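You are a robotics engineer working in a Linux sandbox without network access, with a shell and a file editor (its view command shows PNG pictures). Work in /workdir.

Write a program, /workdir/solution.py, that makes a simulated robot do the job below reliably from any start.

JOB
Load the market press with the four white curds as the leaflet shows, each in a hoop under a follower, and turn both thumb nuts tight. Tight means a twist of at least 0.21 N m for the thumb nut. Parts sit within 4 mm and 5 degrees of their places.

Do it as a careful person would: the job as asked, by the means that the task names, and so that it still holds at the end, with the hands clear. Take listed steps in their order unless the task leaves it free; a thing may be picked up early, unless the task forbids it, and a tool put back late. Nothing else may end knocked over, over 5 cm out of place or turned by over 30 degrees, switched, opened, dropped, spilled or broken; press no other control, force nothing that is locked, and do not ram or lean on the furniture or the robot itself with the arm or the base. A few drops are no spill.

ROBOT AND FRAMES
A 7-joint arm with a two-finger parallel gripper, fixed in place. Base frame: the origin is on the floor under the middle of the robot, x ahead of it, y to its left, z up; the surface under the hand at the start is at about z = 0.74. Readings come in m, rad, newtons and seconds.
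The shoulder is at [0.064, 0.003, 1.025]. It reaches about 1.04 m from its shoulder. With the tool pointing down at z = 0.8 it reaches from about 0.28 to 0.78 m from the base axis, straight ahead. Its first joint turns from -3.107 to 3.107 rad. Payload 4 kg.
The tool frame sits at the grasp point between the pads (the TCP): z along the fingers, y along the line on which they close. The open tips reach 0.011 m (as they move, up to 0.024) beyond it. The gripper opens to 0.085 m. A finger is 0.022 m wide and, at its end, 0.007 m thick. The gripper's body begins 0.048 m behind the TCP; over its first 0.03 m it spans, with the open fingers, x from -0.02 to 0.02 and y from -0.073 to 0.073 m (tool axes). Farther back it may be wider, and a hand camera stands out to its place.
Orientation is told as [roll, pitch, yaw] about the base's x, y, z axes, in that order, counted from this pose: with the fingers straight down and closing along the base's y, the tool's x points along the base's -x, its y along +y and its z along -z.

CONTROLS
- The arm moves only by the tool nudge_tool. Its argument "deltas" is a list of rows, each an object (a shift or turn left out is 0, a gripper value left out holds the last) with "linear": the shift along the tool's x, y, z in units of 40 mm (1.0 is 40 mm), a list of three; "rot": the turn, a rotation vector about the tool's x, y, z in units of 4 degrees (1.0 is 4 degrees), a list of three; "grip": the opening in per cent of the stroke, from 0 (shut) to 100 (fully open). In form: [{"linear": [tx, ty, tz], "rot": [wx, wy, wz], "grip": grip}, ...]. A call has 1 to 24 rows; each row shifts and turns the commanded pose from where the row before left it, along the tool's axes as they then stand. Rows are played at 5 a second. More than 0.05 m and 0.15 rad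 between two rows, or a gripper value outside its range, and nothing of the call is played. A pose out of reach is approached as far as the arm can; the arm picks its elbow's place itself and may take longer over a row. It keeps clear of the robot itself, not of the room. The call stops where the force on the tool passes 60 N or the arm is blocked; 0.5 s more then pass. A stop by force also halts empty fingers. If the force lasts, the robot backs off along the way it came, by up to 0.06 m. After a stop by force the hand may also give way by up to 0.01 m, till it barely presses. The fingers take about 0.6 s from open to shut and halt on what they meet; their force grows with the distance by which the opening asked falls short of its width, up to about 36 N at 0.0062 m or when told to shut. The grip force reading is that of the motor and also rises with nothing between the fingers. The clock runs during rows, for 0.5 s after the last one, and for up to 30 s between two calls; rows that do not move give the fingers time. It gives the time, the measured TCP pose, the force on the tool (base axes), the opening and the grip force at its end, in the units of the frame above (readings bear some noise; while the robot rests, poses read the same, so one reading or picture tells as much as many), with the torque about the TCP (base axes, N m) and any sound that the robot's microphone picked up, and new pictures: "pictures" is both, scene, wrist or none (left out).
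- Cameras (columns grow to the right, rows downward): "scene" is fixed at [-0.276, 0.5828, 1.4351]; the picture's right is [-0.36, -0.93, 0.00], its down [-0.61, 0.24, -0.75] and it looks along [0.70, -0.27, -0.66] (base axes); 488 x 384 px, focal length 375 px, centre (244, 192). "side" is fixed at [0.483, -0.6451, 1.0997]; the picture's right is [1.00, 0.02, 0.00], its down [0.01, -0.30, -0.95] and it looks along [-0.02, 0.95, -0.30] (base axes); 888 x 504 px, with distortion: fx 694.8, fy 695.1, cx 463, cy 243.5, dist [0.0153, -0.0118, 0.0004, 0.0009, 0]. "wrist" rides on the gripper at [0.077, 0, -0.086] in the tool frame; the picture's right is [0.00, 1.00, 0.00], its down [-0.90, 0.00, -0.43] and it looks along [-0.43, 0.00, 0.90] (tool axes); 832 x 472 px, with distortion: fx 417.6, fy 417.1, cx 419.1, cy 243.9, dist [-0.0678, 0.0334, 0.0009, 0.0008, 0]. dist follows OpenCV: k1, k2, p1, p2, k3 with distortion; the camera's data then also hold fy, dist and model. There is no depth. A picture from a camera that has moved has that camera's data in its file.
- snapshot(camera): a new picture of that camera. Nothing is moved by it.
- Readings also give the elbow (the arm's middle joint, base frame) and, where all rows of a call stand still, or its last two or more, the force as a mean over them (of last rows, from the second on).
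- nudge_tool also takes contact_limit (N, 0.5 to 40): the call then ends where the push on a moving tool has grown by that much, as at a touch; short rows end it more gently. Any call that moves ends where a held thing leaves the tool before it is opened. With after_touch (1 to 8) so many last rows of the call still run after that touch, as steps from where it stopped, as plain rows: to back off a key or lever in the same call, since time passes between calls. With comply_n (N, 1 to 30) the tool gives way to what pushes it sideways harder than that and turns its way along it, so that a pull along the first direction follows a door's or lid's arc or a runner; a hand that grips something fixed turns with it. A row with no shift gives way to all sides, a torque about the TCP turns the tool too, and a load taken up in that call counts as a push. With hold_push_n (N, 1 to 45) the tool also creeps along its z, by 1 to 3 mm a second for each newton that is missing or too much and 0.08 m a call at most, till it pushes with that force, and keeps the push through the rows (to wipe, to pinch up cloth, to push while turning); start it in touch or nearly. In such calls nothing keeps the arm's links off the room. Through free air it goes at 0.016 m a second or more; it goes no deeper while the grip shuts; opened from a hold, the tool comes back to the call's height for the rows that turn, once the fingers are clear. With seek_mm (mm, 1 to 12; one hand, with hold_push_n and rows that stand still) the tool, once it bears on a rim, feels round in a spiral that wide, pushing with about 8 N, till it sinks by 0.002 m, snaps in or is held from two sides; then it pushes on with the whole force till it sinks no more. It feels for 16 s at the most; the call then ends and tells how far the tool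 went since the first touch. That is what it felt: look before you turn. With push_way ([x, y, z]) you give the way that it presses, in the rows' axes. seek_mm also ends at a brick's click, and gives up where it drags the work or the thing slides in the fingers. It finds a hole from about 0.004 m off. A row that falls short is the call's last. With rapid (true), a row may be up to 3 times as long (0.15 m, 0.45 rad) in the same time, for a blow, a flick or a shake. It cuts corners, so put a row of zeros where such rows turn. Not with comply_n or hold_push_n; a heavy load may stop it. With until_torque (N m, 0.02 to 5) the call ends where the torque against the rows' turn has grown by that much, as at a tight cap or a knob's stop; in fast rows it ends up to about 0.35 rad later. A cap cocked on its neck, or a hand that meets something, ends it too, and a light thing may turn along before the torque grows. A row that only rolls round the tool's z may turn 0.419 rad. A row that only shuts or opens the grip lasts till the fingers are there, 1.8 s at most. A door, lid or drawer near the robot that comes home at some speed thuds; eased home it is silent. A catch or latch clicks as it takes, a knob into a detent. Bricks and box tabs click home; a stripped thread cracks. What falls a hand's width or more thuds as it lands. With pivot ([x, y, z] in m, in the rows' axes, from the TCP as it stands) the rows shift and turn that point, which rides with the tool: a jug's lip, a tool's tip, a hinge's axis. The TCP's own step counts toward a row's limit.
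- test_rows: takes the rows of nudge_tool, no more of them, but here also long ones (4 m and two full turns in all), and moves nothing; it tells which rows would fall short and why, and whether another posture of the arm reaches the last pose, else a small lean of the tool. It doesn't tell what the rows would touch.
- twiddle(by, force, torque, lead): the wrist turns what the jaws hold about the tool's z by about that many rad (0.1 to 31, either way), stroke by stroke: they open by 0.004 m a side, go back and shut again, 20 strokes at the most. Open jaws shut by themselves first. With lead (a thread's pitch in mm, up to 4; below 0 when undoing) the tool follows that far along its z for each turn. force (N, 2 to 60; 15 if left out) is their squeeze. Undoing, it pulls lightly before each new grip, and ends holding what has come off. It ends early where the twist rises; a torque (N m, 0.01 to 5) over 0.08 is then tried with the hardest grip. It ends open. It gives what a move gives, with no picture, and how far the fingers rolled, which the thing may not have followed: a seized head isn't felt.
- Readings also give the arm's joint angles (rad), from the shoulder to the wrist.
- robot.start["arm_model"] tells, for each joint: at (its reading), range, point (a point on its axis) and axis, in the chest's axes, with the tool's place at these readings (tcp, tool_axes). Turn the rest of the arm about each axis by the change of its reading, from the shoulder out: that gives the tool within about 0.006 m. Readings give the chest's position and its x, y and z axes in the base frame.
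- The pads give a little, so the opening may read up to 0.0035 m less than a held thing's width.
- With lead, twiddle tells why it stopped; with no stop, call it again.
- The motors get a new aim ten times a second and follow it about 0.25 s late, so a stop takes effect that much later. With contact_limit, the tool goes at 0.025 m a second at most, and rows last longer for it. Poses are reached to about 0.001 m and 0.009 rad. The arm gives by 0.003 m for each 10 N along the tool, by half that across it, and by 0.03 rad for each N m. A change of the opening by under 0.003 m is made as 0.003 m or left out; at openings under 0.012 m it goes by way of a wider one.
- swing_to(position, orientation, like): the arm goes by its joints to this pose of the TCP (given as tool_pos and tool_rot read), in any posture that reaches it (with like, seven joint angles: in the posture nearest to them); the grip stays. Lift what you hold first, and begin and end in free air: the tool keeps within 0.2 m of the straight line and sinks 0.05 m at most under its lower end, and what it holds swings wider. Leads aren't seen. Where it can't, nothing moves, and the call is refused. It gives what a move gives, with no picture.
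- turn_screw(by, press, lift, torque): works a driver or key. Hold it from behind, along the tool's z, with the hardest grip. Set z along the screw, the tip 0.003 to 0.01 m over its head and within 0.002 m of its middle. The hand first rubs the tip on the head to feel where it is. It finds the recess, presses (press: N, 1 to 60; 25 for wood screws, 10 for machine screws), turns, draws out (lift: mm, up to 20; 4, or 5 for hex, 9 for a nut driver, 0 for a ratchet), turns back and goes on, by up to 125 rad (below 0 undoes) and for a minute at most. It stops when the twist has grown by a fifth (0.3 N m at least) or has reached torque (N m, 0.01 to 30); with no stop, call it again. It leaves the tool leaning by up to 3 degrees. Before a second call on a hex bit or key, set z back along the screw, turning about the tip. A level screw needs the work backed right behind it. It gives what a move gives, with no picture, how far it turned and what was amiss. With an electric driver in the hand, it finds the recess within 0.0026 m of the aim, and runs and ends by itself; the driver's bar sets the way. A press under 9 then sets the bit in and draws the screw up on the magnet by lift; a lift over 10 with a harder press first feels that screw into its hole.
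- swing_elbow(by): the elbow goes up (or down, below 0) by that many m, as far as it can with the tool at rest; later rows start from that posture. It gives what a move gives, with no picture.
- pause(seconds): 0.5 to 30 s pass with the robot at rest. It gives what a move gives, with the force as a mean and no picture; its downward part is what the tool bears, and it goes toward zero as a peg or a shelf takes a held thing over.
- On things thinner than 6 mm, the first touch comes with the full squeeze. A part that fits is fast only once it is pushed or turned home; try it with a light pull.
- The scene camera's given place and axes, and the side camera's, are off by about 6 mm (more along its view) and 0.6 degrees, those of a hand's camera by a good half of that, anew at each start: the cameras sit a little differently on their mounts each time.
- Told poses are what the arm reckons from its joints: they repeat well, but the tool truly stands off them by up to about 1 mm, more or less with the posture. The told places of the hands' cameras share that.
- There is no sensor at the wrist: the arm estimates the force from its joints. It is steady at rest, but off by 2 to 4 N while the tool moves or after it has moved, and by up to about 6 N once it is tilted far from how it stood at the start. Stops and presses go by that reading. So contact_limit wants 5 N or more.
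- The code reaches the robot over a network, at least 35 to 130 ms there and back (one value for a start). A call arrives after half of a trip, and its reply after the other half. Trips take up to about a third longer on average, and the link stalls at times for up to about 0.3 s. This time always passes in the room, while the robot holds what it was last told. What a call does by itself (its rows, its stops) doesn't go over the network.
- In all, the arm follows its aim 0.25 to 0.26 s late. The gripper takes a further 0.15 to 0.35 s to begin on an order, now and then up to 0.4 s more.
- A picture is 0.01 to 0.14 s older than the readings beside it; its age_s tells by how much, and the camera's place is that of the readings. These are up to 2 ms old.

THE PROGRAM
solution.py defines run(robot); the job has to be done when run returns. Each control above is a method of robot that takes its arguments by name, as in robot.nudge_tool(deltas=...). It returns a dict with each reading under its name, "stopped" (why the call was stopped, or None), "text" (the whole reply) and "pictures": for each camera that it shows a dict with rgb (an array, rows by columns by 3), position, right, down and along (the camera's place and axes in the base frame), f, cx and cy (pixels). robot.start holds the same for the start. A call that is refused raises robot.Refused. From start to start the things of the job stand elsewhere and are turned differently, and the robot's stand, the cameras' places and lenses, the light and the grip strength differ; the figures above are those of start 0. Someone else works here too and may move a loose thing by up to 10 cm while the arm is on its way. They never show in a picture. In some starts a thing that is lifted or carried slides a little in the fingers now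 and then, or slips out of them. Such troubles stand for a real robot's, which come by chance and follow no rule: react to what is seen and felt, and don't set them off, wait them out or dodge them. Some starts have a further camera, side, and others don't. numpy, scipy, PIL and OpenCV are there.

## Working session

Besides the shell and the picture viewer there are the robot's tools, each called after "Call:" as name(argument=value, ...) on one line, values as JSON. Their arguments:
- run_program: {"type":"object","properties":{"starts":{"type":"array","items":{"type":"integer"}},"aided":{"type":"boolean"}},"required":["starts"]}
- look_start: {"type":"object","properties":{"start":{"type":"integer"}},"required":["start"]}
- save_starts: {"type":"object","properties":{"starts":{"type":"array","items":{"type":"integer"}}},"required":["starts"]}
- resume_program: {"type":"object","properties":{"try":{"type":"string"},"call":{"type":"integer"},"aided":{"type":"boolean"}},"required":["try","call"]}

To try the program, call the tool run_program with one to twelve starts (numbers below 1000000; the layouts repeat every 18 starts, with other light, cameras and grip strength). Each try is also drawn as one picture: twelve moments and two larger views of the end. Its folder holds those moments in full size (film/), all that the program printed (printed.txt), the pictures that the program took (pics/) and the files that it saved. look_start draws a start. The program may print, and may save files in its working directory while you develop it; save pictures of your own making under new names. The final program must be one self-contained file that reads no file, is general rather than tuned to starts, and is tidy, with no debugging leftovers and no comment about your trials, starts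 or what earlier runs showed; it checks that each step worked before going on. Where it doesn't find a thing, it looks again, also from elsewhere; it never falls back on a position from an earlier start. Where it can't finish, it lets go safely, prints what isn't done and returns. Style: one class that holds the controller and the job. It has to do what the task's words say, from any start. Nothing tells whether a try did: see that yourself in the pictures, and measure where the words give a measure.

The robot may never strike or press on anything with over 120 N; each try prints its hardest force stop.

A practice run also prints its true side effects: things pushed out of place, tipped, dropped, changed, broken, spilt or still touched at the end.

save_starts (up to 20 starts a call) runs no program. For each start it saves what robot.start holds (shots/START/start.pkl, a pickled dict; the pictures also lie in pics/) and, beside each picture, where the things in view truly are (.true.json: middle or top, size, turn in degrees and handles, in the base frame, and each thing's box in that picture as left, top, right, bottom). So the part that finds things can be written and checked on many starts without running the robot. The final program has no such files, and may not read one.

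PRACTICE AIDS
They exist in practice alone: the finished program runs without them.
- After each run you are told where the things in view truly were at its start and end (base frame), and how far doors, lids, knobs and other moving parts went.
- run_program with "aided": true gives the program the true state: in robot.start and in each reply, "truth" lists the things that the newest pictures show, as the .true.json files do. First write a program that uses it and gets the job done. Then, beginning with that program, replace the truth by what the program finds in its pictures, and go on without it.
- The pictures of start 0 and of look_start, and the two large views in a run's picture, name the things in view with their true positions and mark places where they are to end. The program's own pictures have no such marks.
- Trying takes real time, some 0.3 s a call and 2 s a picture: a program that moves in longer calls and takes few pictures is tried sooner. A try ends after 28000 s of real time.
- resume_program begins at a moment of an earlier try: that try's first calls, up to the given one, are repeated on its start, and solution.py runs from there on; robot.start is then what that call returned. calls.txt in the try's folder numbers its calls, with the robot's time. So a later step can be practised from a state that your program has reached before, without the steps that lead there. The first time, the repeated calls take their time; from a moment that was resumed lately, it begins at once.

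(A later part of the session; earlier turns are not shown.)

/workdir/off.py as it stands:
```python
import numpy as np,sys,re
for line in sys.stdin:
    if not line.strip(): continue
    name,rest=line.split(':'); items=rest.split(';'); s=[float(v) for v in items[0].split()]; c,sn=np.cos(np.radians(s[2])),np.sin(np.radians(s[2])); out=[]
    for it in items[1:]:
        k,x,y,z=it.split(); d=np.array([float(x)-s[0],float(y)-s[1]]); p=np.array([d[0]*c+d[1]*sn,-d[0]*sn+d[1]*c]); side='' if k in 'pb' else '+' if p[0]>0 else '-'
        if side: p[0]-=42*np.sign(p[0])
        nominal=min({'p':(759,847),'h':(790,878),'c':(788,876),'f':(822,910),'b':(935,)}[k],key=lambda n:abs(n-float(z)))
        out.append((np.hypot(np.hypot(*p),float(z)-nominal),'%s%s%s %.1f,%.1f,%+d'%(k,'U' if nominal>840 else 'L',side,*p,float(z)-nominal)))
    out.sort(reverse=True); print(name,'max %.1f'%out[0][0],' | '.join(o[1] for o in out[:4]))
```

```bash
cd /workdir; python3 off.py <<'EOF'
114:414 394 -50;p 413 395 847;h 387 427 878;c 388 426 788;f 388 427 822;h 388 426 790;c 439 361 788;f 441 362 822;p 415 394 759;h 441 363 878;c 441 361 876;f 386 428 910;h 441 361 790;c 386 427 876;f 441 363 910;b 414 395 935
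115:376 331 4;p 376 332 847;h 417 335 878;c 416 335 876;f 417 333 822;h 417 334 790;c 334 326 788;f 335 326 822;p 376 330 759;h 334 329 878;c 418 333 788;f 417 335 910;h 335 326 790;c 333 329 876;f 335 328 910;b 376 331 935
117:536 -34 85;p 537 -33 759;h 533 -77 878;c 532 -76 876;f 533 -77 910;h 541 8 790;c 540 7 788;f 539 7 910;p 536 -35 847;h 533 -75 790;c 533 -75 788;f 540 8 822;h 539 7 878;c 538 7 876;f 534 -75 822;b 535 -33 935
118:441 402 -139;p 442 403 847;h 473 431 877;c 408 376 788;f 473 431 909;h 473 430 790;c 472 430 788;f 409 377 822;p 441 403 759;h 411 375 878;c 473 430 875;f 472 429 822;h 409 376 790;c 411 376 876;f 410 376 909;b 441 403 934
120:526 -137 61;p 526 -137 759;h 547 -100 790;c 548 -99 788;f 507 -174 821;h 506 -174 790;c 507 -173 787;f 547 -101 821;p 527 -137 846;h 548 -100 877;c 548 -99 875;f 507 -173 909;h 506 -174 877;c 505 -174 875;f 547 -99 909;b 527 -138 934
EOF
cat src/50_plan.py
```

```text
114 max 2.2 cL+ -0.7,-2.1,+0 | fU- -2.0,0.4,+0 | pU -1.4,-0.1,+0 | cU- -1.3,-0.2,+0
115 max 2.3 hL- 0.8,-2.1,+0 | fL- 0.8,-2.1,+0 | cU+ -1.8,1.2,+0 | cL- -0.2,-2.1,+0
117 max 1.9 fL- 1.0,-1.6,+0 | cU+ -1.0,1.6,+0 | pL 1.1,-0.9,+0 | bU 0.9,1.1,+0
118 max 2.6 fL+ -1.4,-2.1,+0 | cU+ -2.3,-0.1,+0 | cL+ -0.0,-2.0,+0 | fU+ -1.5,-0.7,-1
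120 max 2.3 cU+ 1.9,-0.8,-1 | cL+ 1.9,-0.8,+0 | hU+ 1.0,-1.3,-1 | fU- 1.3,-0.8,-1


# ---------------------------------------------------------------- choosing poses for the hand

def skins(things):
    return np.concatenate([carry(thing.pose, thing.shape.skin) for thing in things])


def near(points, place, radius):
    return points[np.linalg.norm(points[:, :2] - place[:2], axis=1) < radius]


def distance(pose, boxes, points):
    """How near the points come to the boxes, which ride with the pose."""
    local = (points - pose[0]) @ pose[1]
    local = local[((local > boxes.min(axis=(0, 1)) - 0.05) & (local < boxes.max(axis=(0, 1)) + 0.05)).all(axis=1)]
    outside = np.maximum(np.maximum(boxes[:, :1] - local, local - boxes[:, 1:]), 0)
    return np.sqrt((outside ** 2).sum(axis=2).min(initial=0.05 ** 2))


def hand_corners(tool, gap):
    return carry(tool, np.concatenate([corners(box) for box in hand_boxes(gap)]))


def floor_map(views, middle):
    """A function that tells the height of the table or the board under points near middle."""
    cell, radius = 0.003, 0.2
    board = colour_plan(views, "board", level_grid(middle, radius, cell, BOARD)) > 0.5
    board = cv2.dilate(cv2.morphologyEx(board.astype(np.uint8), cv2.MORPH_OPEN, np.ones((3, 3))), np.ones((3, 3)))

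    def height(points):
        column, row = np.clip(np.round((points[:, :2] - middle[:2] + radius) / cell).astype(int), 0, len(board) - 1).T
        return np.where(board[row, column], BOARD, TABLE)

    return height


def turns(shape):
    """The turns about its upright axis that leave a part as it is."""
    return [(np.zeros(3), spin(yaw * UP)) for yaw in np.arange(0, 2 * np.pi, np.pi / (18 if shape.is_round else 1))]


def holds(shape):
    """Ways to hold a part: each with its cost, its width, and the tool's pose in the part's frame, shut and open.

    An open hand may be rolled a little, for the part comes round as the fingers shut. The steep pitches are for
    round parts that have fallen over; beyond a right angle the fingers come from the part's underside.
    A plank that is hemmed in can be lifted out by one of its discs.
    """
    steep = [60, 75, 90] * shape.is_round + [135, 150] * (shape is NUT)
    pitches = [0] + [side * pitch for pitch in [8, 16, 25, 35, 45] + steep for side in (1, -1)]
    found, width = [], 2 * shape.half[1]
    for pitch, roll, (far, offset), (shallow, depth) in itertools.product(
            np.radians(pitches), np.radians([0, 6, -6, 12, -12]), enumerate(shape.offsets), enumerate(shape.depths)):
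        pad = np.array([offset, 0, (shape.half[2] - depth + 0.008) * (1 if abs(pitch) < 2 else -1)])
        rot = TOOL_DOWN @ spin([0, pitch, 0])
        shut, rolled = ((pad - turn[:, 2] * (fingertip(width) - 0.008), turn)
                        for turn in (rot, rot @ spin([roll, 0, 0])))
        scant = max(0.004 - depth + shape.half[1] * abs(roll), 0)
        found.append((2 * abs(pitch) + 8 * abs(roll) + 0.6 * far + 0.5 * shallow + 1000 * scant, width, shut, rolled))
    for side in (-1, 1) if shape is PLANK else ():
        place = np.array([SEAT, 0, shape.half[2] + 0.0007 + fingertip(DISC_WIDTH)])
        tool = place, spin(side * np.pi / 2 * UP) @ TOOL_DOWN
        found.append((0.0, DISC_WIDTH, tool, tool))
    return sorted(found, key=lambda hold: hold[0])


def tipped(shape, hold, lean):
    """The hold as it is when hand and part lean by so much, the hand toward upright and the part on its edge."""
    rot = spin(lean * unit(np.cross(hold[1][:, 2], -UP)))
    return compose(((shape.skin[:, 2].min() - (shape.skin @ rot[2]).min()) * UP, rot), hold)


def awkwardness(arm, tools):
    """What it costs the arm to pass through these tool poses; infinite if it cannot."""
    least = min(leeway(arm, tool) for tool in tools)
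    return 3 * max(0.2 - least, 0) + 0.08 * abs(to_polar(arm, tools[0])[3]) if least > 0 else np.inf


def raised(arm, tool, height):
    """The pose lifted to at least this height, and drawn in or out as far as the arm needs."""
    polar, before = to_polar(arm, tool), leeway(arm, tool)
    polar[2] = max(polar[2], height)
    for _ in range(30):
        if leeway(arm, from_polar(arm, polar)) > (min(0.05, before - 0.001) if before > 0 else 0.05):
            break
        polar[1] += 0.01 * np.sign(0.45 - polar[1])
        polar[4:] *= 0.98
    return from_polar(arm, polar)


def free_spots(views, shape, points, start):
    """Upright poses of a part on bare table and clear of the points, those nearest to start first."""
    cell, found = 0.01, []
    grid = level_grid(np.array([0.35, 0.05]), 0.7, cell, TABLE)
    bare = (colour_plan(views, "wood", grid) > 0.6).astype(np.uint8)
    column, row = np.clip(np.round((points[:, :2] - grid[0, 0, :2]) / cell).astype(int), 0, len(bare) - 1).T
    bare[row, column] = 0
    room = cv2.distanceTransform(bare, cv2.DIST_L2, 5) * cell
    spots = grid[np.abs(np.linalg.norm(grid[..., :2], axis=-1) - 0.56) < 0.16] - shape.skin[:, 2].min() * UP
    for yaw in np.arange(1 if shape.is_round else 12) * np.pi / 12:
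        rot = spin(yaw * UP)
        spine = np.outer(np.linspace(-1, 1, 9), rot[:, 0]) * (shape.half[0] - shape.half[1])
        clear = sample(room, (spots[:, None] + spine - grid[0, 0])[..., :2] / cell).min(axis=1) > shape.half[1] + 0.025
        found += [(spot, rot) for spot in spots[clear]]
    return sorted(found, key=lambda pose: np.linalg.norm(pose[0] - start))[::len(found) // 60 + 1]


def plan_release(arm, shape, hold, seat, mouth, points):
    """The best tool pose in which to let go of a part that is to sit at seat, or None.

    The part comes straight down from above the height mouth, which is None on the bare table. There, and if it
    goes into a hoop, it is let go just so high that the fingers stay clear of the table or the rim.
    """
    best, boxes, points = None, hand_boxes(2 * shape.half[1] + 0.012), near(points, seat[0], 0.35)
    lowest = hand_corners(compose(seat, hold), 2 * shape.half[1] - 0.004)[:, 2].min()
    drop, depth = 0.0007, mouth - seat[0][2] + shape.half[2] if mouth else 0.012
    if mouth is None or shape in (CURD, FOLLOWER):
        drop = max(drop, (mouth + 0.003 if mouth else TABLE + 0.0015) - lowest)
    if drop > max(depth - 0.006, 0.001) or lowest + drop < TABLE + 0.0012:
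        return None
    if tilt_of(seat[1] @ hold[1] @ TOOL_DOWN) > (0.97 if mouth is None else 0.1 if shape is NUT else 0.85):
        return None
    for turn in turns(shape):
        tool = shifted(compose(compose(seat, turn), hold), drop * UP)
        cost = awkwardness(arm, [tool, shifted(tool, (depth + 0.025) * UP)])
        if cost < (best.cost if best else np.inf):
            way = [shifted(tool, rise * UP) for rise in np.arange(0, SAFE_HEIGHT - tool[0][2], 0.02)]
            fingers, body = (min(distance(pose, part, points) for pose in way) for part in (boxes[:6], boxes[6:]))
            cost += 60 * max(0.005 - fingers, 0) + 60 * max(0.018 - body, 0)
            if fingers > 0.001 and body > 0.003 and cost < (best.cost if best else np.inf):
                best = Record(cost=cost, drop=drop, tool=tool, room=body)
    return best


def plan_grasp(arm, thing, points, floor, onward, failed):
    """The best way to pick a thing up, or None.

    onward tells what a hold costs at the other end. A hand turned as in one of the failed poses costs more.
    """
    shape, best, points = thing.shape, None, near(points, thing.pose[0], 0.3)
    sides = [thing.pose] + [compose(thing.pose, (np.zeros(3), spin([np.pi, 0, 0])))] * reversible(shape)
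    frames = [compose(side, turn) for side in sides if shape is NUT or side[1][2, 2] > -0.3 for turn in turns(shape)]
    for base, width, hold, rolled in holds(shape):
        if best and base > best.cost:
            break
        options = []
        for frame in frames:
            tool = compose(frame, rolled)
            if tool[1][2, 2] > -0.55:
                continue
            start = shifted(tool, -0.06 * tool[1][:, 2])
            cost = base + 0.6 * abs(tool[1][2, 1]) + awkwardness(arm, [tool, start, shifted(tool, 0.05 * UP)])
            cost += (0.4 if shape.is_round else 1) * sum(np.trace(tool[1].T @ other[1]) > 2.8 for other in failed)
            if cost < (best.cost if best else np.inf):
                options += grasp_options(cost, tool, start, frame, width, points, floor)
        extra = onward(hold) if options else np.inf
        for option in options:
            if option.cost + extra < (best.cost if best else np.inf):
                best = Record(**{**vars(option), "cost": option.cost + extra, "hold": hold})
    return best


def grasp_options(cost, tool, start, frame, width, points, floor):
    """The openings with which the hand fits round a thing in this pose, also while the fingers shut and sink."""
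    tips = np.concatenate([hand_corners(tool, gap) for gap in (width, width + 0.015)])
    if (tips[:, 2] - floor(tips)).min() < 0.0015:
        return []
    options = []
    for spare, penalty in ((0.024, 0.0), (0.015, 0.2), (0.009, 0.6)):
        boxes = np.concatenate([hand_boxes(width + spare), hand_boxes(width + spare / 2)[:6], hand_boxes(width)[:6]])
        boxes[:, 0, 2] -= 0.06
        room = distance(tool, boxes, points)
        if room > 0.001:
            options.append(Record(cost=cost + penalty + 60 * max(0.012 - room, 0), tool=tool, start=start,
                                  frame=frame, width=width, opening=width + spare, room=room))
        if room > 0.012:
            break
    return options
```

View /workdir/runs/032_start116/film.png

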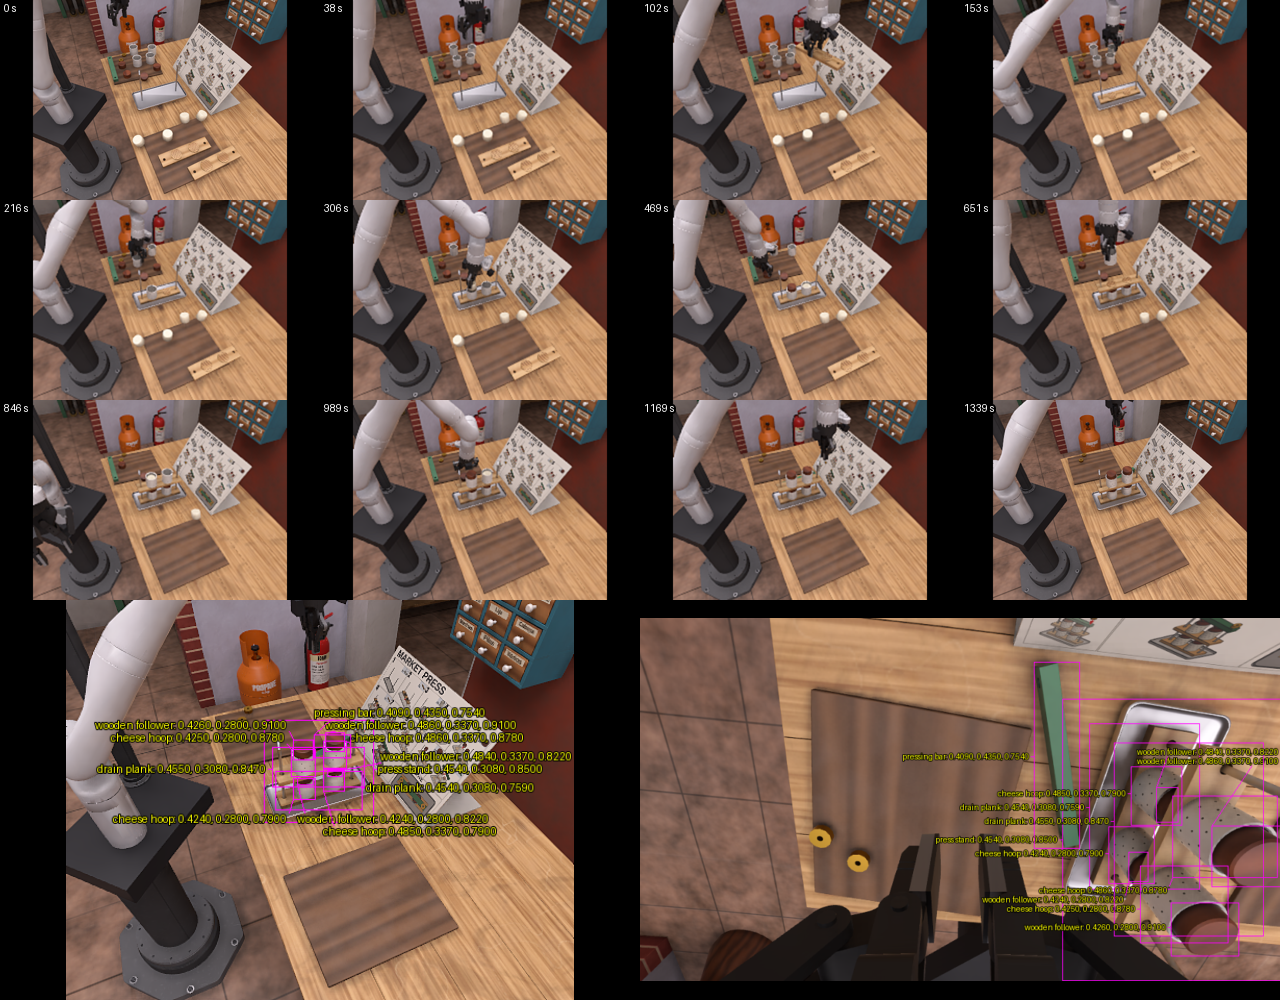

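View /workdir/runs/032_start119/film.png

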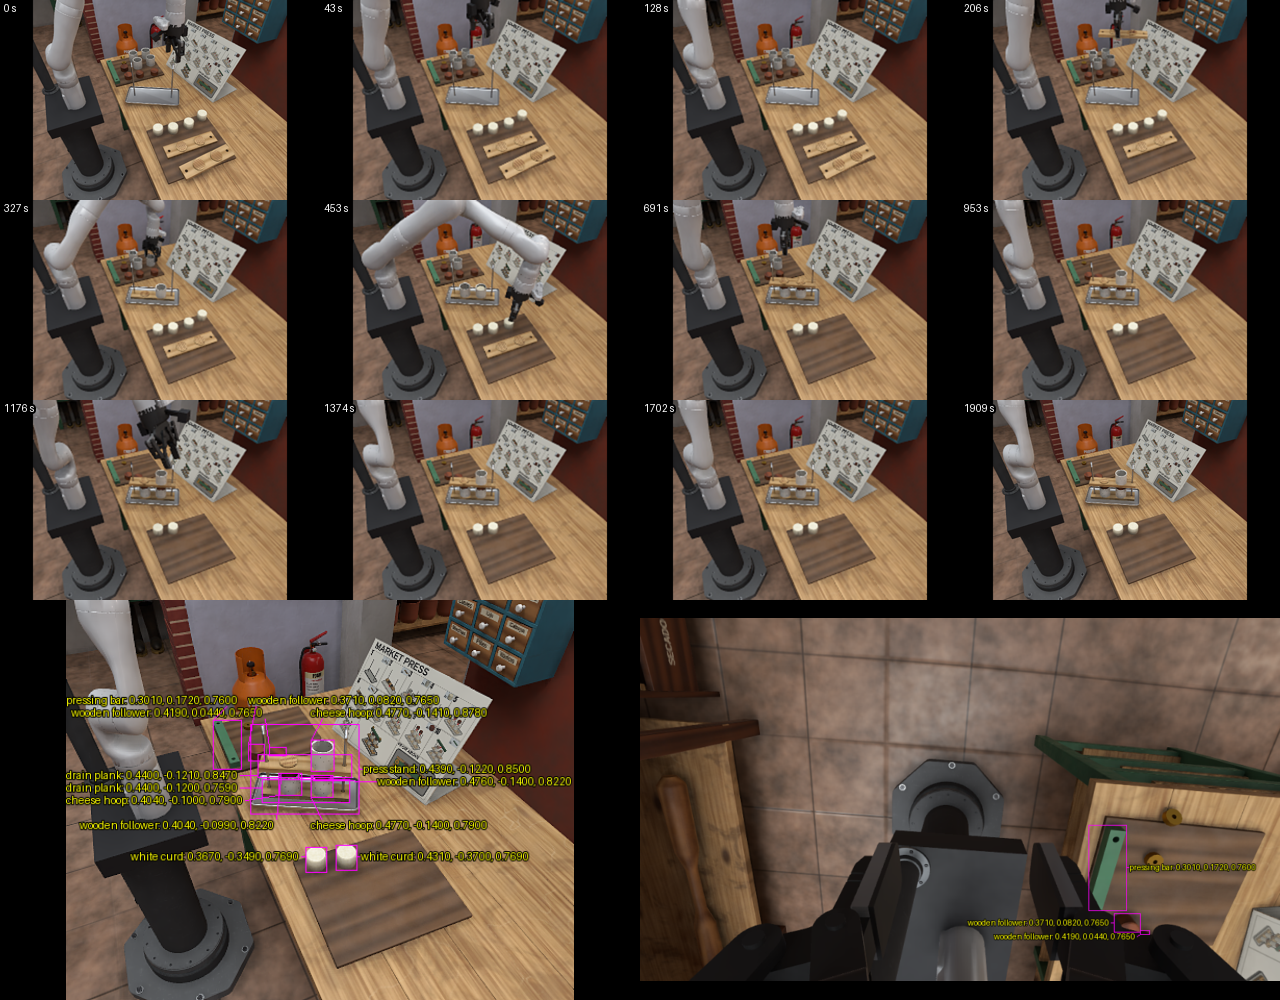

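```bash
cd /workdir; cat > sheet.py <<'EOF'
import glob,cv2,numpy as np,sys
run,t0,t1,out=sys.argv[1],float(sys.argv[2]),float(sys.argv[3]),sys.argv[4]
calls=[l.split() for l in open(f'runs/{run}/calls.txt')]; T={int(c[0]):float(c[1]) for c in calls}
fs=sorted(glob.glob(f'runs/{run}/pics/*_wrist.png'),key=lambda f:int(f.split('/')[-1].split('_')[0]))
snaps=[int(c[0]) for c in calls if c[3]=='snapshot']; fs=fs[1:]
sel=[(f,n) for f,n in zip(fs,snaps) if t0<=T[n]<=t1][:42]
ims=[cv2.putText(cv2.resize(cv2.imread(f),(260,148)),'%s %.0fs'%(f.split('/')[-1][:-10],T[n]),(3,14),0,0.5,(0,255,255),1) for f,n in sel]
while len(ims)%6: ims.append(ims[0]*0)
cv2.imwrite(out,np.vstack([np.hstack(ims[i:i+6]) for i in range(0,len(ims),6)])); print(len(fs),len(snaps))
EOF
python3 sheet.py 032_start116 1060 1290 v/a.png; python3 sheet.py 032_start119 900 1200 v/b.png; sed -n 60,186p src/30_shapes.py
```

```text
273 273
339 339
    return found


def both_ends(found):
    return found + [mark * (1, -1, -1) for mark in found]


def make_part(name, colour, body, edges, depths, squeeze, offsets=None):
    """A part: a convex body round its middle, the edges that show inside its outline, and how to hold it.

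    The fingertips go down its sides by one of the depths and shut by squeeze further than its width.
    Long parts are held at one of the offsets from their middle.
    """
    half = np.full(3, np.linalg.norm(body[:, :2], axis=1).max())
    if offsets:
        half = body.max(axis=0)
        skin = lattice(half, 0.008)
    else:
        half[2] = body[:, 2].max()
        skin = np.concatenate([ring(half[0], z, 20) for z in np.linspace(-half[2], half[2], 5)]
                              + [ring(0.008, half[2], 3)])
    return Record(name=name, colour=colour, pieces=[body], marks=np.concatenate(edges), half=half, skin=skin,
                  is_round=not offsets, depths=depths, squeeze=squeeze, offsets=offsets or (0.0,))


def make_nut():
    """The thumb nut; the origin is the middle of its head, and the hub is underneath."""
    edges = both_ends([rim_marks(0.015, 0.0055, 24)]) + [hole_marks(0.004, 0.0055)]
    edges += [mark * (1, -1, -1) for mark in (rim_marks(0.0085, 0.0055 + HUB, 16), hole_marks(0.004, 0.0055 + HUB))]
    nut = make_part("thumb nut", "brass", barrel(0.015, 0.0055, 0.015, 0.001), edges, (0.011, 0.008, 0.004), 0.012)
    nut.pieces.append(np.r_[ring(0.0085, -0.0055), ring(0.0085, -0.0055 - HUB)])
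    nut.skin = np.r_[nut.skin, ring(0.0085, -0.0055 - HUB, 8)]
    return nut


def top_of(part, edges):
    """A part that is known by these edges on its top alone, not by its outline."""
    return Record(**{**vars(part), "pieces": [], "colour": None, "marks": np.concatenate(edges)})


def make_stand():
    """The tray and its two rods; the origin is on the table."""
    rods = [np.r_[ring(0.004, 0.1, 16, x), ring(0.004, ROD_TOP - 0.001, 16, x), ring(0.003, ROD_TOP, 16, x)]
            for x in (-ROD, ROD)]
    sides = [(x, side * 0.059, 0.011) for x in np.linspace(-0.11, 0.11, 16) for side in (-1, 1)]
    ends = [(side * 0.134, y, 0.011) for y in np.linspace(-0.04, 0.04, 8) for side in (-1, 1)]
    edges = [marks(sides, np.sign(sides) * (0, 1, 0), UP), marks(ends, np.sign(ends) * (1, 0, 0), UP)]
    edges += [face_marks(0.003, ROD_TOP, 16, x) for x in (-ROD, ROD)]
    tray = lattice((0.14, 0.065, 0.02), 0.008)
    skin = [tray[(tray[:, 2] > 0) & (np.abs(tray[:, :2]) > (0.13, 0.055)).any(axis=1)]]
    skin += [ring(0.0045, z, 6, x) for x in (-ROD, ROD) for z in np.linspace(0.01, ROD_TOP, 22)]
    return Record(name="stand", colour=None, pieces=rods, marks=np.concatenate(edges), skin=np.concatenate(skin),
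                  half=np.array([0.14, 0.065, ROD_TOP]), is_round=False)


def make_leaflet():
    """The leaflet as an obstacle; the origin is under its lower edge, and it leans back along y."""
    sheet = lattice((0.225, 0.155, 0.012), 0.015) + (0, 0.15, 0)
    return Record(name="leaflet", skin=sheet @ spin([np.radians(61), 0, 0]).T, half=np.array([0.21, 0.15, 0.13]),
                  is_round=False)


TABLE, BOARD = 0.740, 0.750
ROD, SEAT, ROD_TOP, TRAY_FLOOR = 0.098, 0.042, 0.220, 0.009
DISC, DISC_WIDTH, HUB, LEAD_IN, PITCH = 0.006, 0.048, 0.0045, 0.0075, 0.00125
PLANK = make_part("plank", None, block(0.115, 0.028, 0.007), beam_marks(0.028, 0.007) + groove_marks(0.007 + DISC),
                  (0.0115, 0.009, 0.006), 0.012, (0.023, 0.0, -0.03, 0.06, -0.06))
PLANK.skin = np.concatenate([PLANK.skin] + [ring(DISC_WIDTH / 2, 0.007 + DISC, 18, x) for x in (-SEAT, SEAT)])
BAR = make_part("bar", "green", block(0.115, 0.014, 0.01), both_ends(beam_marks(0.014, 0.01)),
                (0.016, 0.012, 0.008), 0.012, (-0.027, 0.023, -0.06, 0.06))
HOOP = make_part("hoop", "white", barrel(0.028, 0.027, 0.028, 0.001),
                 both_ends([rim_marks(0.028, 0.027), hole_marks(0.025, 0.0258, 36)]), (0.026, 0.018), 0.004)
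CURD = make_part("curd", "white", barrel(0.023, 0.019, 0.0204, 0.003), both_ends([rim_marks(0.0204, 0.019)]),
                 (0.02, 0.017, 0.013), 0.0027)
FOLLOWER = make_part("follower", "red", barrel(0.0235, 0.015, 0.0215, 0.002),
                     both_ends([rim_marks(0.0235, 0.013), face_marks(0.0215, 0.015)]), (0.015, 0.011), 0.012)
NUT, STAND, LEAFLET = make_nut(), make_stand(), make_leaflet()
PLANK_TOP = top_of(PLANK, [PLANK.marks] + [face_marks(0.022, 0.007 + DISC, 60, x) for x in (-SEAT, SEAT)])
CURD_TOP = top_of(CURD, [face_marks(0.0204, 0.019, 48)])
NUT_RIM = top_of(NUT, [face_marks(0.0147, 0.0055, 144)])


def as_held(shape, gap):
    """The part's shape between the fingers, where a curd is squashed along its y."""
    scale = np.array([1, min(gap / 0.046, 1) if shape is CURD else 1, 1])
    edges = shape.marks.copy()
    edges[:, 0] *= scale
    return Record(**{**vars(shape), "pieces": [piece * scale for piece in shape.pieces], "marks": edges,
                     "colour": None if shape.is_round else shape.colour})


def reversible(shape):
    """Whether the part is the same upside down."""
    return shape.name in ("hoop", "curd", "follower", "bar")


def twin(shape, pose, like):
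    """Of the poses that look the same as this one, the one that is turned least from the rotation like."""
    axis = pose[1][:, 2] * (-1 if reversible(shape) and pose[1][:, 2] @ like[:, 2] < 0 else 1)
    rot = spin(turn_between(like[:, 2], axis)) @ like
    if not shape.is_round:
        rot = spin(turn_between(rot[:, 0], pose[1][:, 0] * (1 if pose[1][:, 0] @ rot[:, 0] > 0 else -1))) @ rot
    return pose[0], rot


def leaflet_steps():
    """The parts in the leaflet's order.

    Each step tells where the part's middle goes in the stand's frame, which earlier step's part
    guides it (None for the rods), and the height of the tip or rim that it has to find on its way down.
    """
    steps, floor = [], TRAY_FLOOR

    def add(shape, x, bottom, guide, mouth):
        steps.append(Record(shape=shape, place=np.array([x, 0, bottom + shape.half[2]]), guide=guide, mouth=mouth))
        return bottom + 2 * shape.half[2]

    for _ in range(2):
        plank = len(steps)
        face = add(PLANK, 0, floor, None, ROD_TOP)
        rim, _ = (add(HOOP, x, face, plank, face + DISC) for x in (-SEAT, SEAT))
        curds, _ = (add(CURD, x, face + DISC, plank + k, rim) for k, x in ((1, -SEAT), (2, SEAT)))
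        floor, _ = (add(FOLLOWER, x, curds, plank + k, rim) for k, x in ((1, -SEAT), (2, SEAT)))
    add(BAR, 0, floor, None, ROD_TOP)
    for x in (-ROD, ROD):
        add(NUT, x, ROD_TOP - LEAD_IN + HUB, None, ROD_TOP)
    return steps
```

View /workdir/v/a.png

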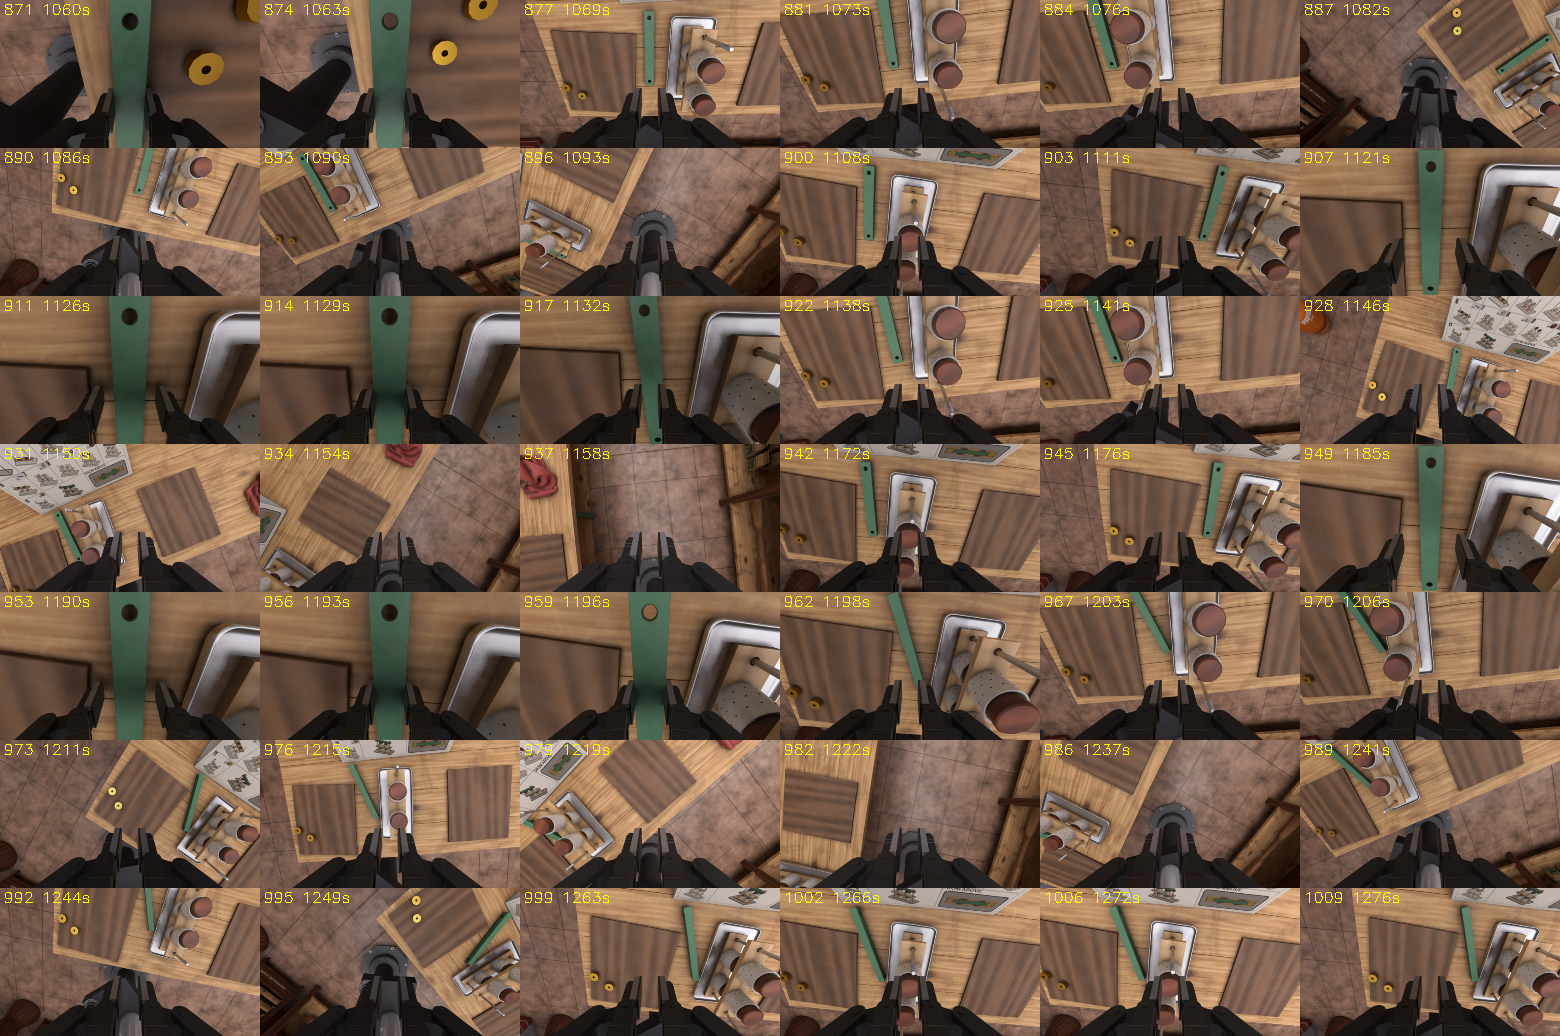

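View /workdir/v/b.png

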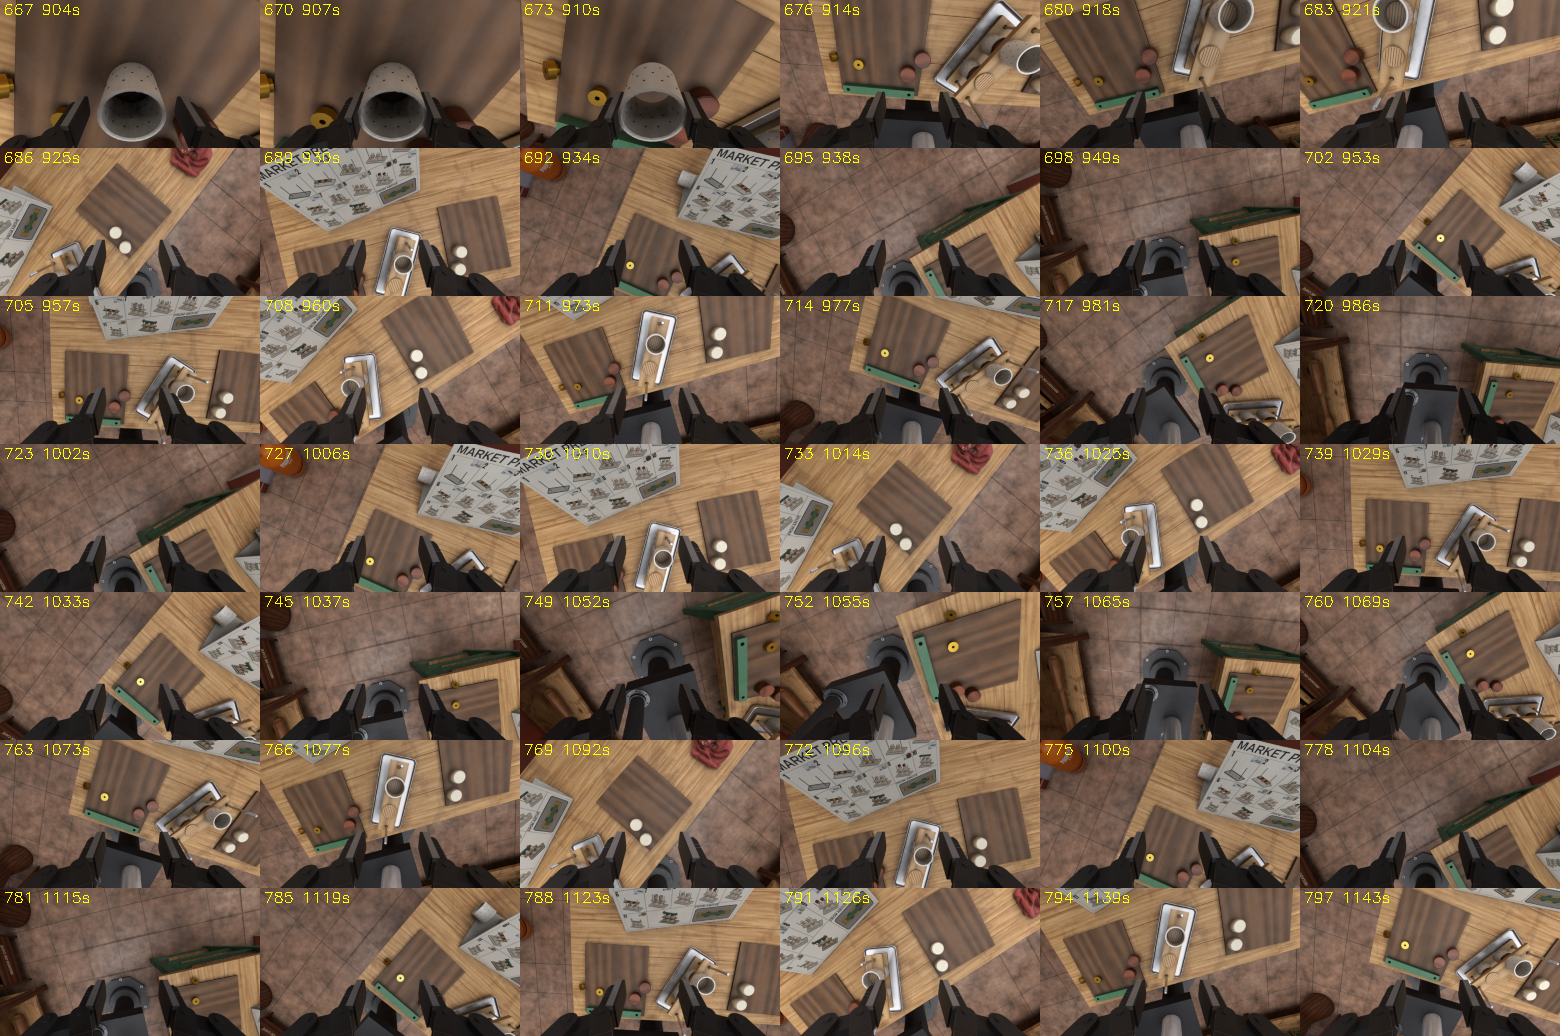

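```bash
cd /workdir; sed -n 100,165p src/40_fit.py; sed -n 182,275p src/40_fit.py; grep -n "def hand_boxes" -B8 -A22 src/*.py; grep -n "def make_view" -A16 src/20_view.py; cat runs/032_start116/pics/1002_wrist.json | head -c 700
```

```text
            weights.append(weight)
        slope, miss, weight = map(np.concatenate, (slopes, misses, weights))
        back = np.r_[start[0] - pose[0], spin_of(start[1] @ pose[1].T)]
        change, width = np.zeros(6), max(0.6, 0.3 * reach - 0.3)
        for scale in (2.5, 1.5, 1.0, 1.0):
            trust = weight / (1 + ((miss - slope @ change) / (scale * width)) ** 2) ** 2 / (2 * width) ** 2
            change = np.linalg.solve((slope.T * trust) @ slope + stiffness, (slope.T * trust) @ miss + stiffness @ back)
        pose = pose[0] + change[:3], spin(change[3:]) @ pose[1]
    return pose


def support(views, shape, pose):
    """The share of the thing's visible contour that the pictures bear out, from 0 to 1."""
    good, count = 0.0, 0
    for view in views:
        lines = contour(view, shape, pose)
        contrast, step, free = edge_profiles(view, shape, lines, 3)
        near = contrast[:, 2:5].max(axis=1)
        sharp = np.clip(near / 0.7, 0, 1) * (near >= 0.9 * contrast.max(axis=1))
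        if shape.colour:
            sharp = np.where(lines.coloured, 0.5 * sharp + 0.5 * np.clip(1.6 * step[:, 2:5].max(axis=1), 0, 1), sharp)
        good, count = good + sharp[free].sum(), count + free.sum()
    return good / max(count, 40)


def track(view, shape, grip, jolted=True):
    """The pose in the hand of a part that was last seen at grip, and its support.

    One view tells little of a small part's distance. So such a part is taken to have stayed or to have
    slid straight up or down, unless it may have been jolted and another pose is clearly better.
    """
    last, across = compose(view.tool, grip), view.tool[1][:, 1]
    ahead = unit(np.cross(across, UP))
    axes, wide = np.c_[ahead, across, np.cross(ahead, across)], (30, 20, 12, 8, 5, 3, 3)
    tries = [(0.0, 0.0, 0.0, (5, 3, 3))]
    tries += [(0.04, down, 0.0, (8, 5, 3, 3)) for down in (0.003, 0.006, 0.009, 0.012, -0.003, -0.006)]
    tries += [(0.15, down, pitch, wide) for down in (0.0, 0.006) for pitch in (-0.25, 0, 0.25) if jolted]
    best = None
    for handicap, down, pitch, reaches in tries:
        if best and best.merit > 0.9 - handicap:
            break
        sure = shape.is_round and handicap < 0.1
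        slack = (0.00005 if sure else 0.01, 0.001, 0.01, 0.02, 0.02 if sure else 0.3, 0.02)
        pose = fit([view], shape, (last[0] - down * UP, spin(pitch * across) @ last[1]), slack, reaches, axes)
        score = support([view], shape, pose)
        merit = score - handicap * (1 if shape.is_round else 0.3)
        if best is None or merit > best.merit:
            best = Record(merit=merit, score=score, grip=compose(invert(view.tool), pose))
    return best.grip, best.score


def fit_stand(views, guess):
    """The stand's pose near the guess, and its support. Fits begin farther and farther off until one is good."""
    level, best = (np.r_[guess[0][:2], TABLE], spin(yaw_of(guess[1]) * UP)), None
    for turn, across, along in itertools.product((0, -0.06, 0.06), (0, -0.007, 0.007),
                                                 (0, -0.006, 0.006, -0.012, 0.012, -0.018, 0.018)):
        start = compose(level, (np.array([along, across, 0]), spin(turn * UP)))
        pose = fit(views, STAND, start, (0.01, 0.01, 0.0005, 0.0005, 0.0005, 0.1), (10, 8, 5, 3, 3))
        score = support(views, STAND, pose)
        if best is None or score > best[1]:
            best = pose, score
        if score > 0.7:
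            break
    return best


def footprint(shape, angle, cell):
    """A filter that answers to the thing as it shows from above, turned by this angle."""
    size = int((shape.half[0] + 0.03) / cell)
    u, v = np.meshgrid(*[np.arange(-size, size + 1) * cell] * 2)
    x, y = u * np.cos(angle) + v * np.sin(angle), v * np.cos(angle) - u * np.sin(angle)
    radius = np.hypot(x, y) / shape.half[0]
    beyond = np.maximum(np.abs(x) - shape.half[0], np.abs(y) - shape.half[1])
    if shape.is_round:
        inner = np.abs(radius - 0.92) < 0.09 if shape is HOOP else np.abs(radius - 0.6) < 0.25
        outer = np.abs(radius - 1.4) < 0.15
    elif shape is LEAFLET:
        inner = (np.abs(x) < 0.205) & (np.abs(y - 0.012) < 0.008)
        outer = (np.abs(x) < 0.205) & (np.abs(y + 0.012) < 0.008)
        outer |= (np.abs(np.abs(x) - 0.228) < 0.012) & (np.abs(y) < 0.012)
    else:
        inner, outer = np.abs(beyond + 0.009) < 0.006, np.abs(beyond - 0.011) < 0.006
    return (inner / inner.sum() - outer / outer.sum()).astype(np.float32)


def level_grid(middle, radius, cell, height):
    steps = np.arange(-radius, radius, cell)
    return np.stack([*np.meshgrid(middle[0] + steps, middle[1] + steps), np.full((len(steps),) * 2, height)], axis=-1)


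def colour_plan(views, colour, grid):
    """How much each point of a level grid shows this colour; steep looks count most."""
    total, weight = np.zeros(grid.shape[:2], np.float32), np.zeros(grid.shape[:2], np.float32)
    for view in views:
        pixels = project(view, grid)
        steep = sample(view.free, pixels) * unit(view.pose[0] - grid)[..., 2].astype(np.float32) ** 8
        total += steep * likeness(view, colour, pixels)
        weight += steep
    return total / (weight + 0.003)


def colour_hints(views, shape, colour, height, middle, radius, count):
    """The likeliest places and yaws of a thing whose colour shows at this height."""
    cell = 0.002 if shape.is_round else 0.003 if shape is BAR else 0.005
    grid = level_grid(middle, radius + shape.half[0] + 0.02, cell, height)
    plan = colour_plan(views, colour, grid)
    angles = [0.0] if shape.is_round else np.arange(0, 2 * np.pi if shape is LEAFLET else np.pi, np.pi / 36)
    answers = np.array([cv2.filter2D(plan, -1, footprint(shape, angle, cell)) for angle in angles])
    best, found = answers.max(axis=0), []
    best[np.linalg.norm(grid[..., :2] - middle[:2], axis=-1) > radius] = 0
    while len(found) < count and best.max() > 0.35:
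        row, column = np.unravel_index(np.argmax(best), best.shape)
        found.append((grid[row, column], angles[np.argmax(answers[:, row, column])]))
        cv2.circle(best, (int(column), int(row)), int(max(0.025, shape.half[1]) / cell), 0, -1)
    return found


def white_thing(views, shape, known=()):
    """The stand or the leaflet, found roughly by its white lower edge, and away from the known things."""
    for place, yaw in colour_hints(views, shape, "white", TABLE + 0.007, np.array([0.45, 0.1]), 0.6, 6):
        if all(np.linalg.norm(place - thing.pose[0]) > 0.135 for thing in known):
            return Record(shape=shape, pose=(np.r_[place[:2], TABLE], spin(yaw * UP)))
    raise RuntimeError(f"the {shape.name} was not found")


def plank_hints(views, middle, radius):
    """Places and yaws of pairs of dark holes in light wood that are as far apart as the rods."""
    grid = level_grid(middle, radius + ROD + 0.02, 0.002, BOARD + 0.012)
    collar, found = cv2.circle(np.zeros((11, 11), np.uint8), (5, 5), 5, 1), []
    for view in views:
        light = np.log(sample(view.smooth[..., 0], project(view, grid)) + 4)
        around = cv2.erode(light, collar)
        depth = (around - light) * (around > np.log(0.6 * view.table[0]))
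        holes = grid[(depth > 0.4) & (depth == cv2.dilate(depth, np.ones((9, 9), np.uint8)))]
        for a, b in itertools.combinations(holes, 2):
            place, misfit = (a + b) / 2, abs(np.linalg.norm(a - b) - 2 * ROD)
            between = sample(view.smooth[..., 0], project(view, np.linspace(a, b, 21)[None, 2:-2]))
            if misfit < 0.02 and np.linalg.norm((place - middle)[:2]) < radius and between.min() > 0.45 * view.table[0]:
                found.append((misfit, place, np.arctan2(b[1] - a[1], b[0] - a[0])))
    return [hint[1:] for hint in sorted(found, key=lambda hint: hint[0])[:12]]


def resting_poses(shape, place, yaw):
    """Ways in which a thing may rest near this place: flat ones, and ones on an edge or on its side."""
    def rest(floor, lean, turn=np.eye(3)):
        rot = spin(lean) @ spin(yaw * UP) @ turn
        return np.r_[place[:2], floor - carry((0, rot), shape.skin)[:, 2].min()], rot

    flat = [rest(floor, 0 * UP, spin([turn, 0, 0]))
            for turn in [0] + [np.pi] * (shape is NUT) for floor in (BOARD, TABLE)]
    if not shape.is_round:
        across = spin(yaw * UP)[:, 1]
        odd = [rest(TABLE, side * 0.3 * np.cross(across, UP)) for side in (-1, 1)]
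        odd += [rest(TABLE, side * 0.1 * across) for side in (-1, 1)]
        return flat, odd + [rest(BOARD - 0.005, 0 * UP, spin([np.pi / 2, 0, 0]))] * (shape is BAR)
    odd = [rest(TABLE, 0.4 * axis) for axis in ring(1, 0, 6)]
    odd += [rest(TABLE, lean * axis) for lean in (0.85, 2.7) for axis in ring(1, 0, 8)] * (shape is NUT)
    return flat, odd + [rest(BOARD - 0.005, np.pi / 2 * axis) for axis in ring(1, 0, 12)[:12 if shape is NUT else 6]]


src/20_view.py-1-
src/20_view.py-2-# ---------------------------------------------------------------- the hand
src/20_view.py-3-
src/20_view.py-4-def fingertip(gap):
src/20_view.py-5-    """How far the fingertips reach beyond the tool point at this opening."""
src/20_view.py-6-    return np.sqrt(0.05715 ** 2 - (gap / 2 - 0.0053) ** 2) - 0.0324
src/20_view.py-7-
src/20_view.py-8-
src/20_view.py:9:def hand_boxes(gap):
src/20_view.py-10-    """The hand as boxes (lowest corner, highest corner) in the tool frame; the first six are the fingers."""
src/20_view.py-11-    tip, half = fingertip(gap), gap / 2
src/20_view.py-12-    finger = [(0.011, half + 0.008, tip - 0.012, tip), (0.011, half + 0.015, tip - 0.04, tip - 0.007),
src/20_view.py-13-              (0.018, half + 0.028, tip - 0.065, tip - 0.033)]
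src/20_view.py-14-    boxes = [[(-x, half, back), (x, y, front)] for x, y, back, front in finger]
src/20_view.py-15-    boxes += [[(-x, -y, back), (x, -half, front)] for x, y, back, front in finger]
src/20_view.py-16-    boxes += [[(-0.020, -0.073, -0.090), (0.020, 0.073, -0.048)],
src/20_view.py-17-              [(-0.040, -0.022, -0.300), (0.040, 0.022, -0.085)],
src/20_view.py-18-              [(-0.031, -0.038, -0.300), (0.031, 0.038, -0.085)],
src/20_view.py-19-              [(0.030, -0.014, -0.125), (0.100, 0.014, -0.078)],
src/20_view.py-20-              [(0.030, -0.048, -0.165), (0.083, 0.048, -0.130)],
src/20_view.py-21-              [(-0.054, -0.015, -0.122), (-0.030, 0.015, -0.072)]]
src/20_view.py-22-    return np.array(boxes)
src/20_view.py-23-
src/20_view.py-24-
src/20_view.py-25-def corners(box):
src/20_view.py-26-    return np.array(list(itertools.product(*np.transpose(box))))
src/20_view.py-27-
src/20_view.py-28-
src/20_view.py-29-# ---------------------------------------------------------------- pictures
src/20_view.py-30-
src/20_view.py-31-def make_view(picture, gap, camera):
31:def make_view(picture, gap, camera):
32-    """A hand-camera picture with its lens, its pose, the tool's pose, and the pixels that the fingers leave free."""
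33-    axes = np.array([picture["right"], picture["down"], picture["along"]]).T
34-    told = np.array(picture["position"], float), Rotation.from_matrix(axes).as_matrix()
35-    mount = CAMERA_PLACE, spin([0, -CAMERA_PITCH, 0]) @ spin(np.pi / 2 * UP)
36-    view = Record(told=told, pose=compose(told, camera.correction), tool=compose(told, invert(mount)),
37-                  rgb=np.asarray(picture["rgb"], np.uint8), maps={}, table=camera.table,
38-                  focal=np.array([picture["f"], picture.get("fy", picture["f"])]),
39-                  centre=np.array([picture["cx"], picture["cy"]]),
40-                  dist=np.array(picture.get("dist", np.zeros(5)), float))
41-    view.smooth = cv2.GaussianBlur(view.rgb.astype(np.float32), (0, 0), 0.8)
42-    hidden = np.zeros(view.rgb.shape[:2], np.uint8)
43-    for box in hand_boxes(gap)[:6]:
44-        cv2.fillConvexPoly(hidden, outline(view, carry(view.tool, corners(box))), 1)
45-    hidden = cv2.dilate(hidden, np.ones((camera.margin, camera.margin), np.uint8))
46-    hidden[:2] = hidden[-2:] = hidden[:, :2] = hidden[:, -2:] = 1
47-    view.free, view.cover = (1 - hidden).astype(np.float32), np.zeros(hidden.shape, np.float32)
{"position": [0.5831, 0.4512, 1.1269], "right": [0.7753, -0.6316, -0.0019], "down": [-0.5712, -0.7024, 0.4246], "along": [-0.2695, -0.3281, -0.9054], "f": 417.6, "cx": 419.1, "cy": 243.9, "fy": 417.1, "dist": [-0.0678, 0.0334, 0.0009, 0.0008, 0], "model": "radial", "age_s": 0.032}
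```

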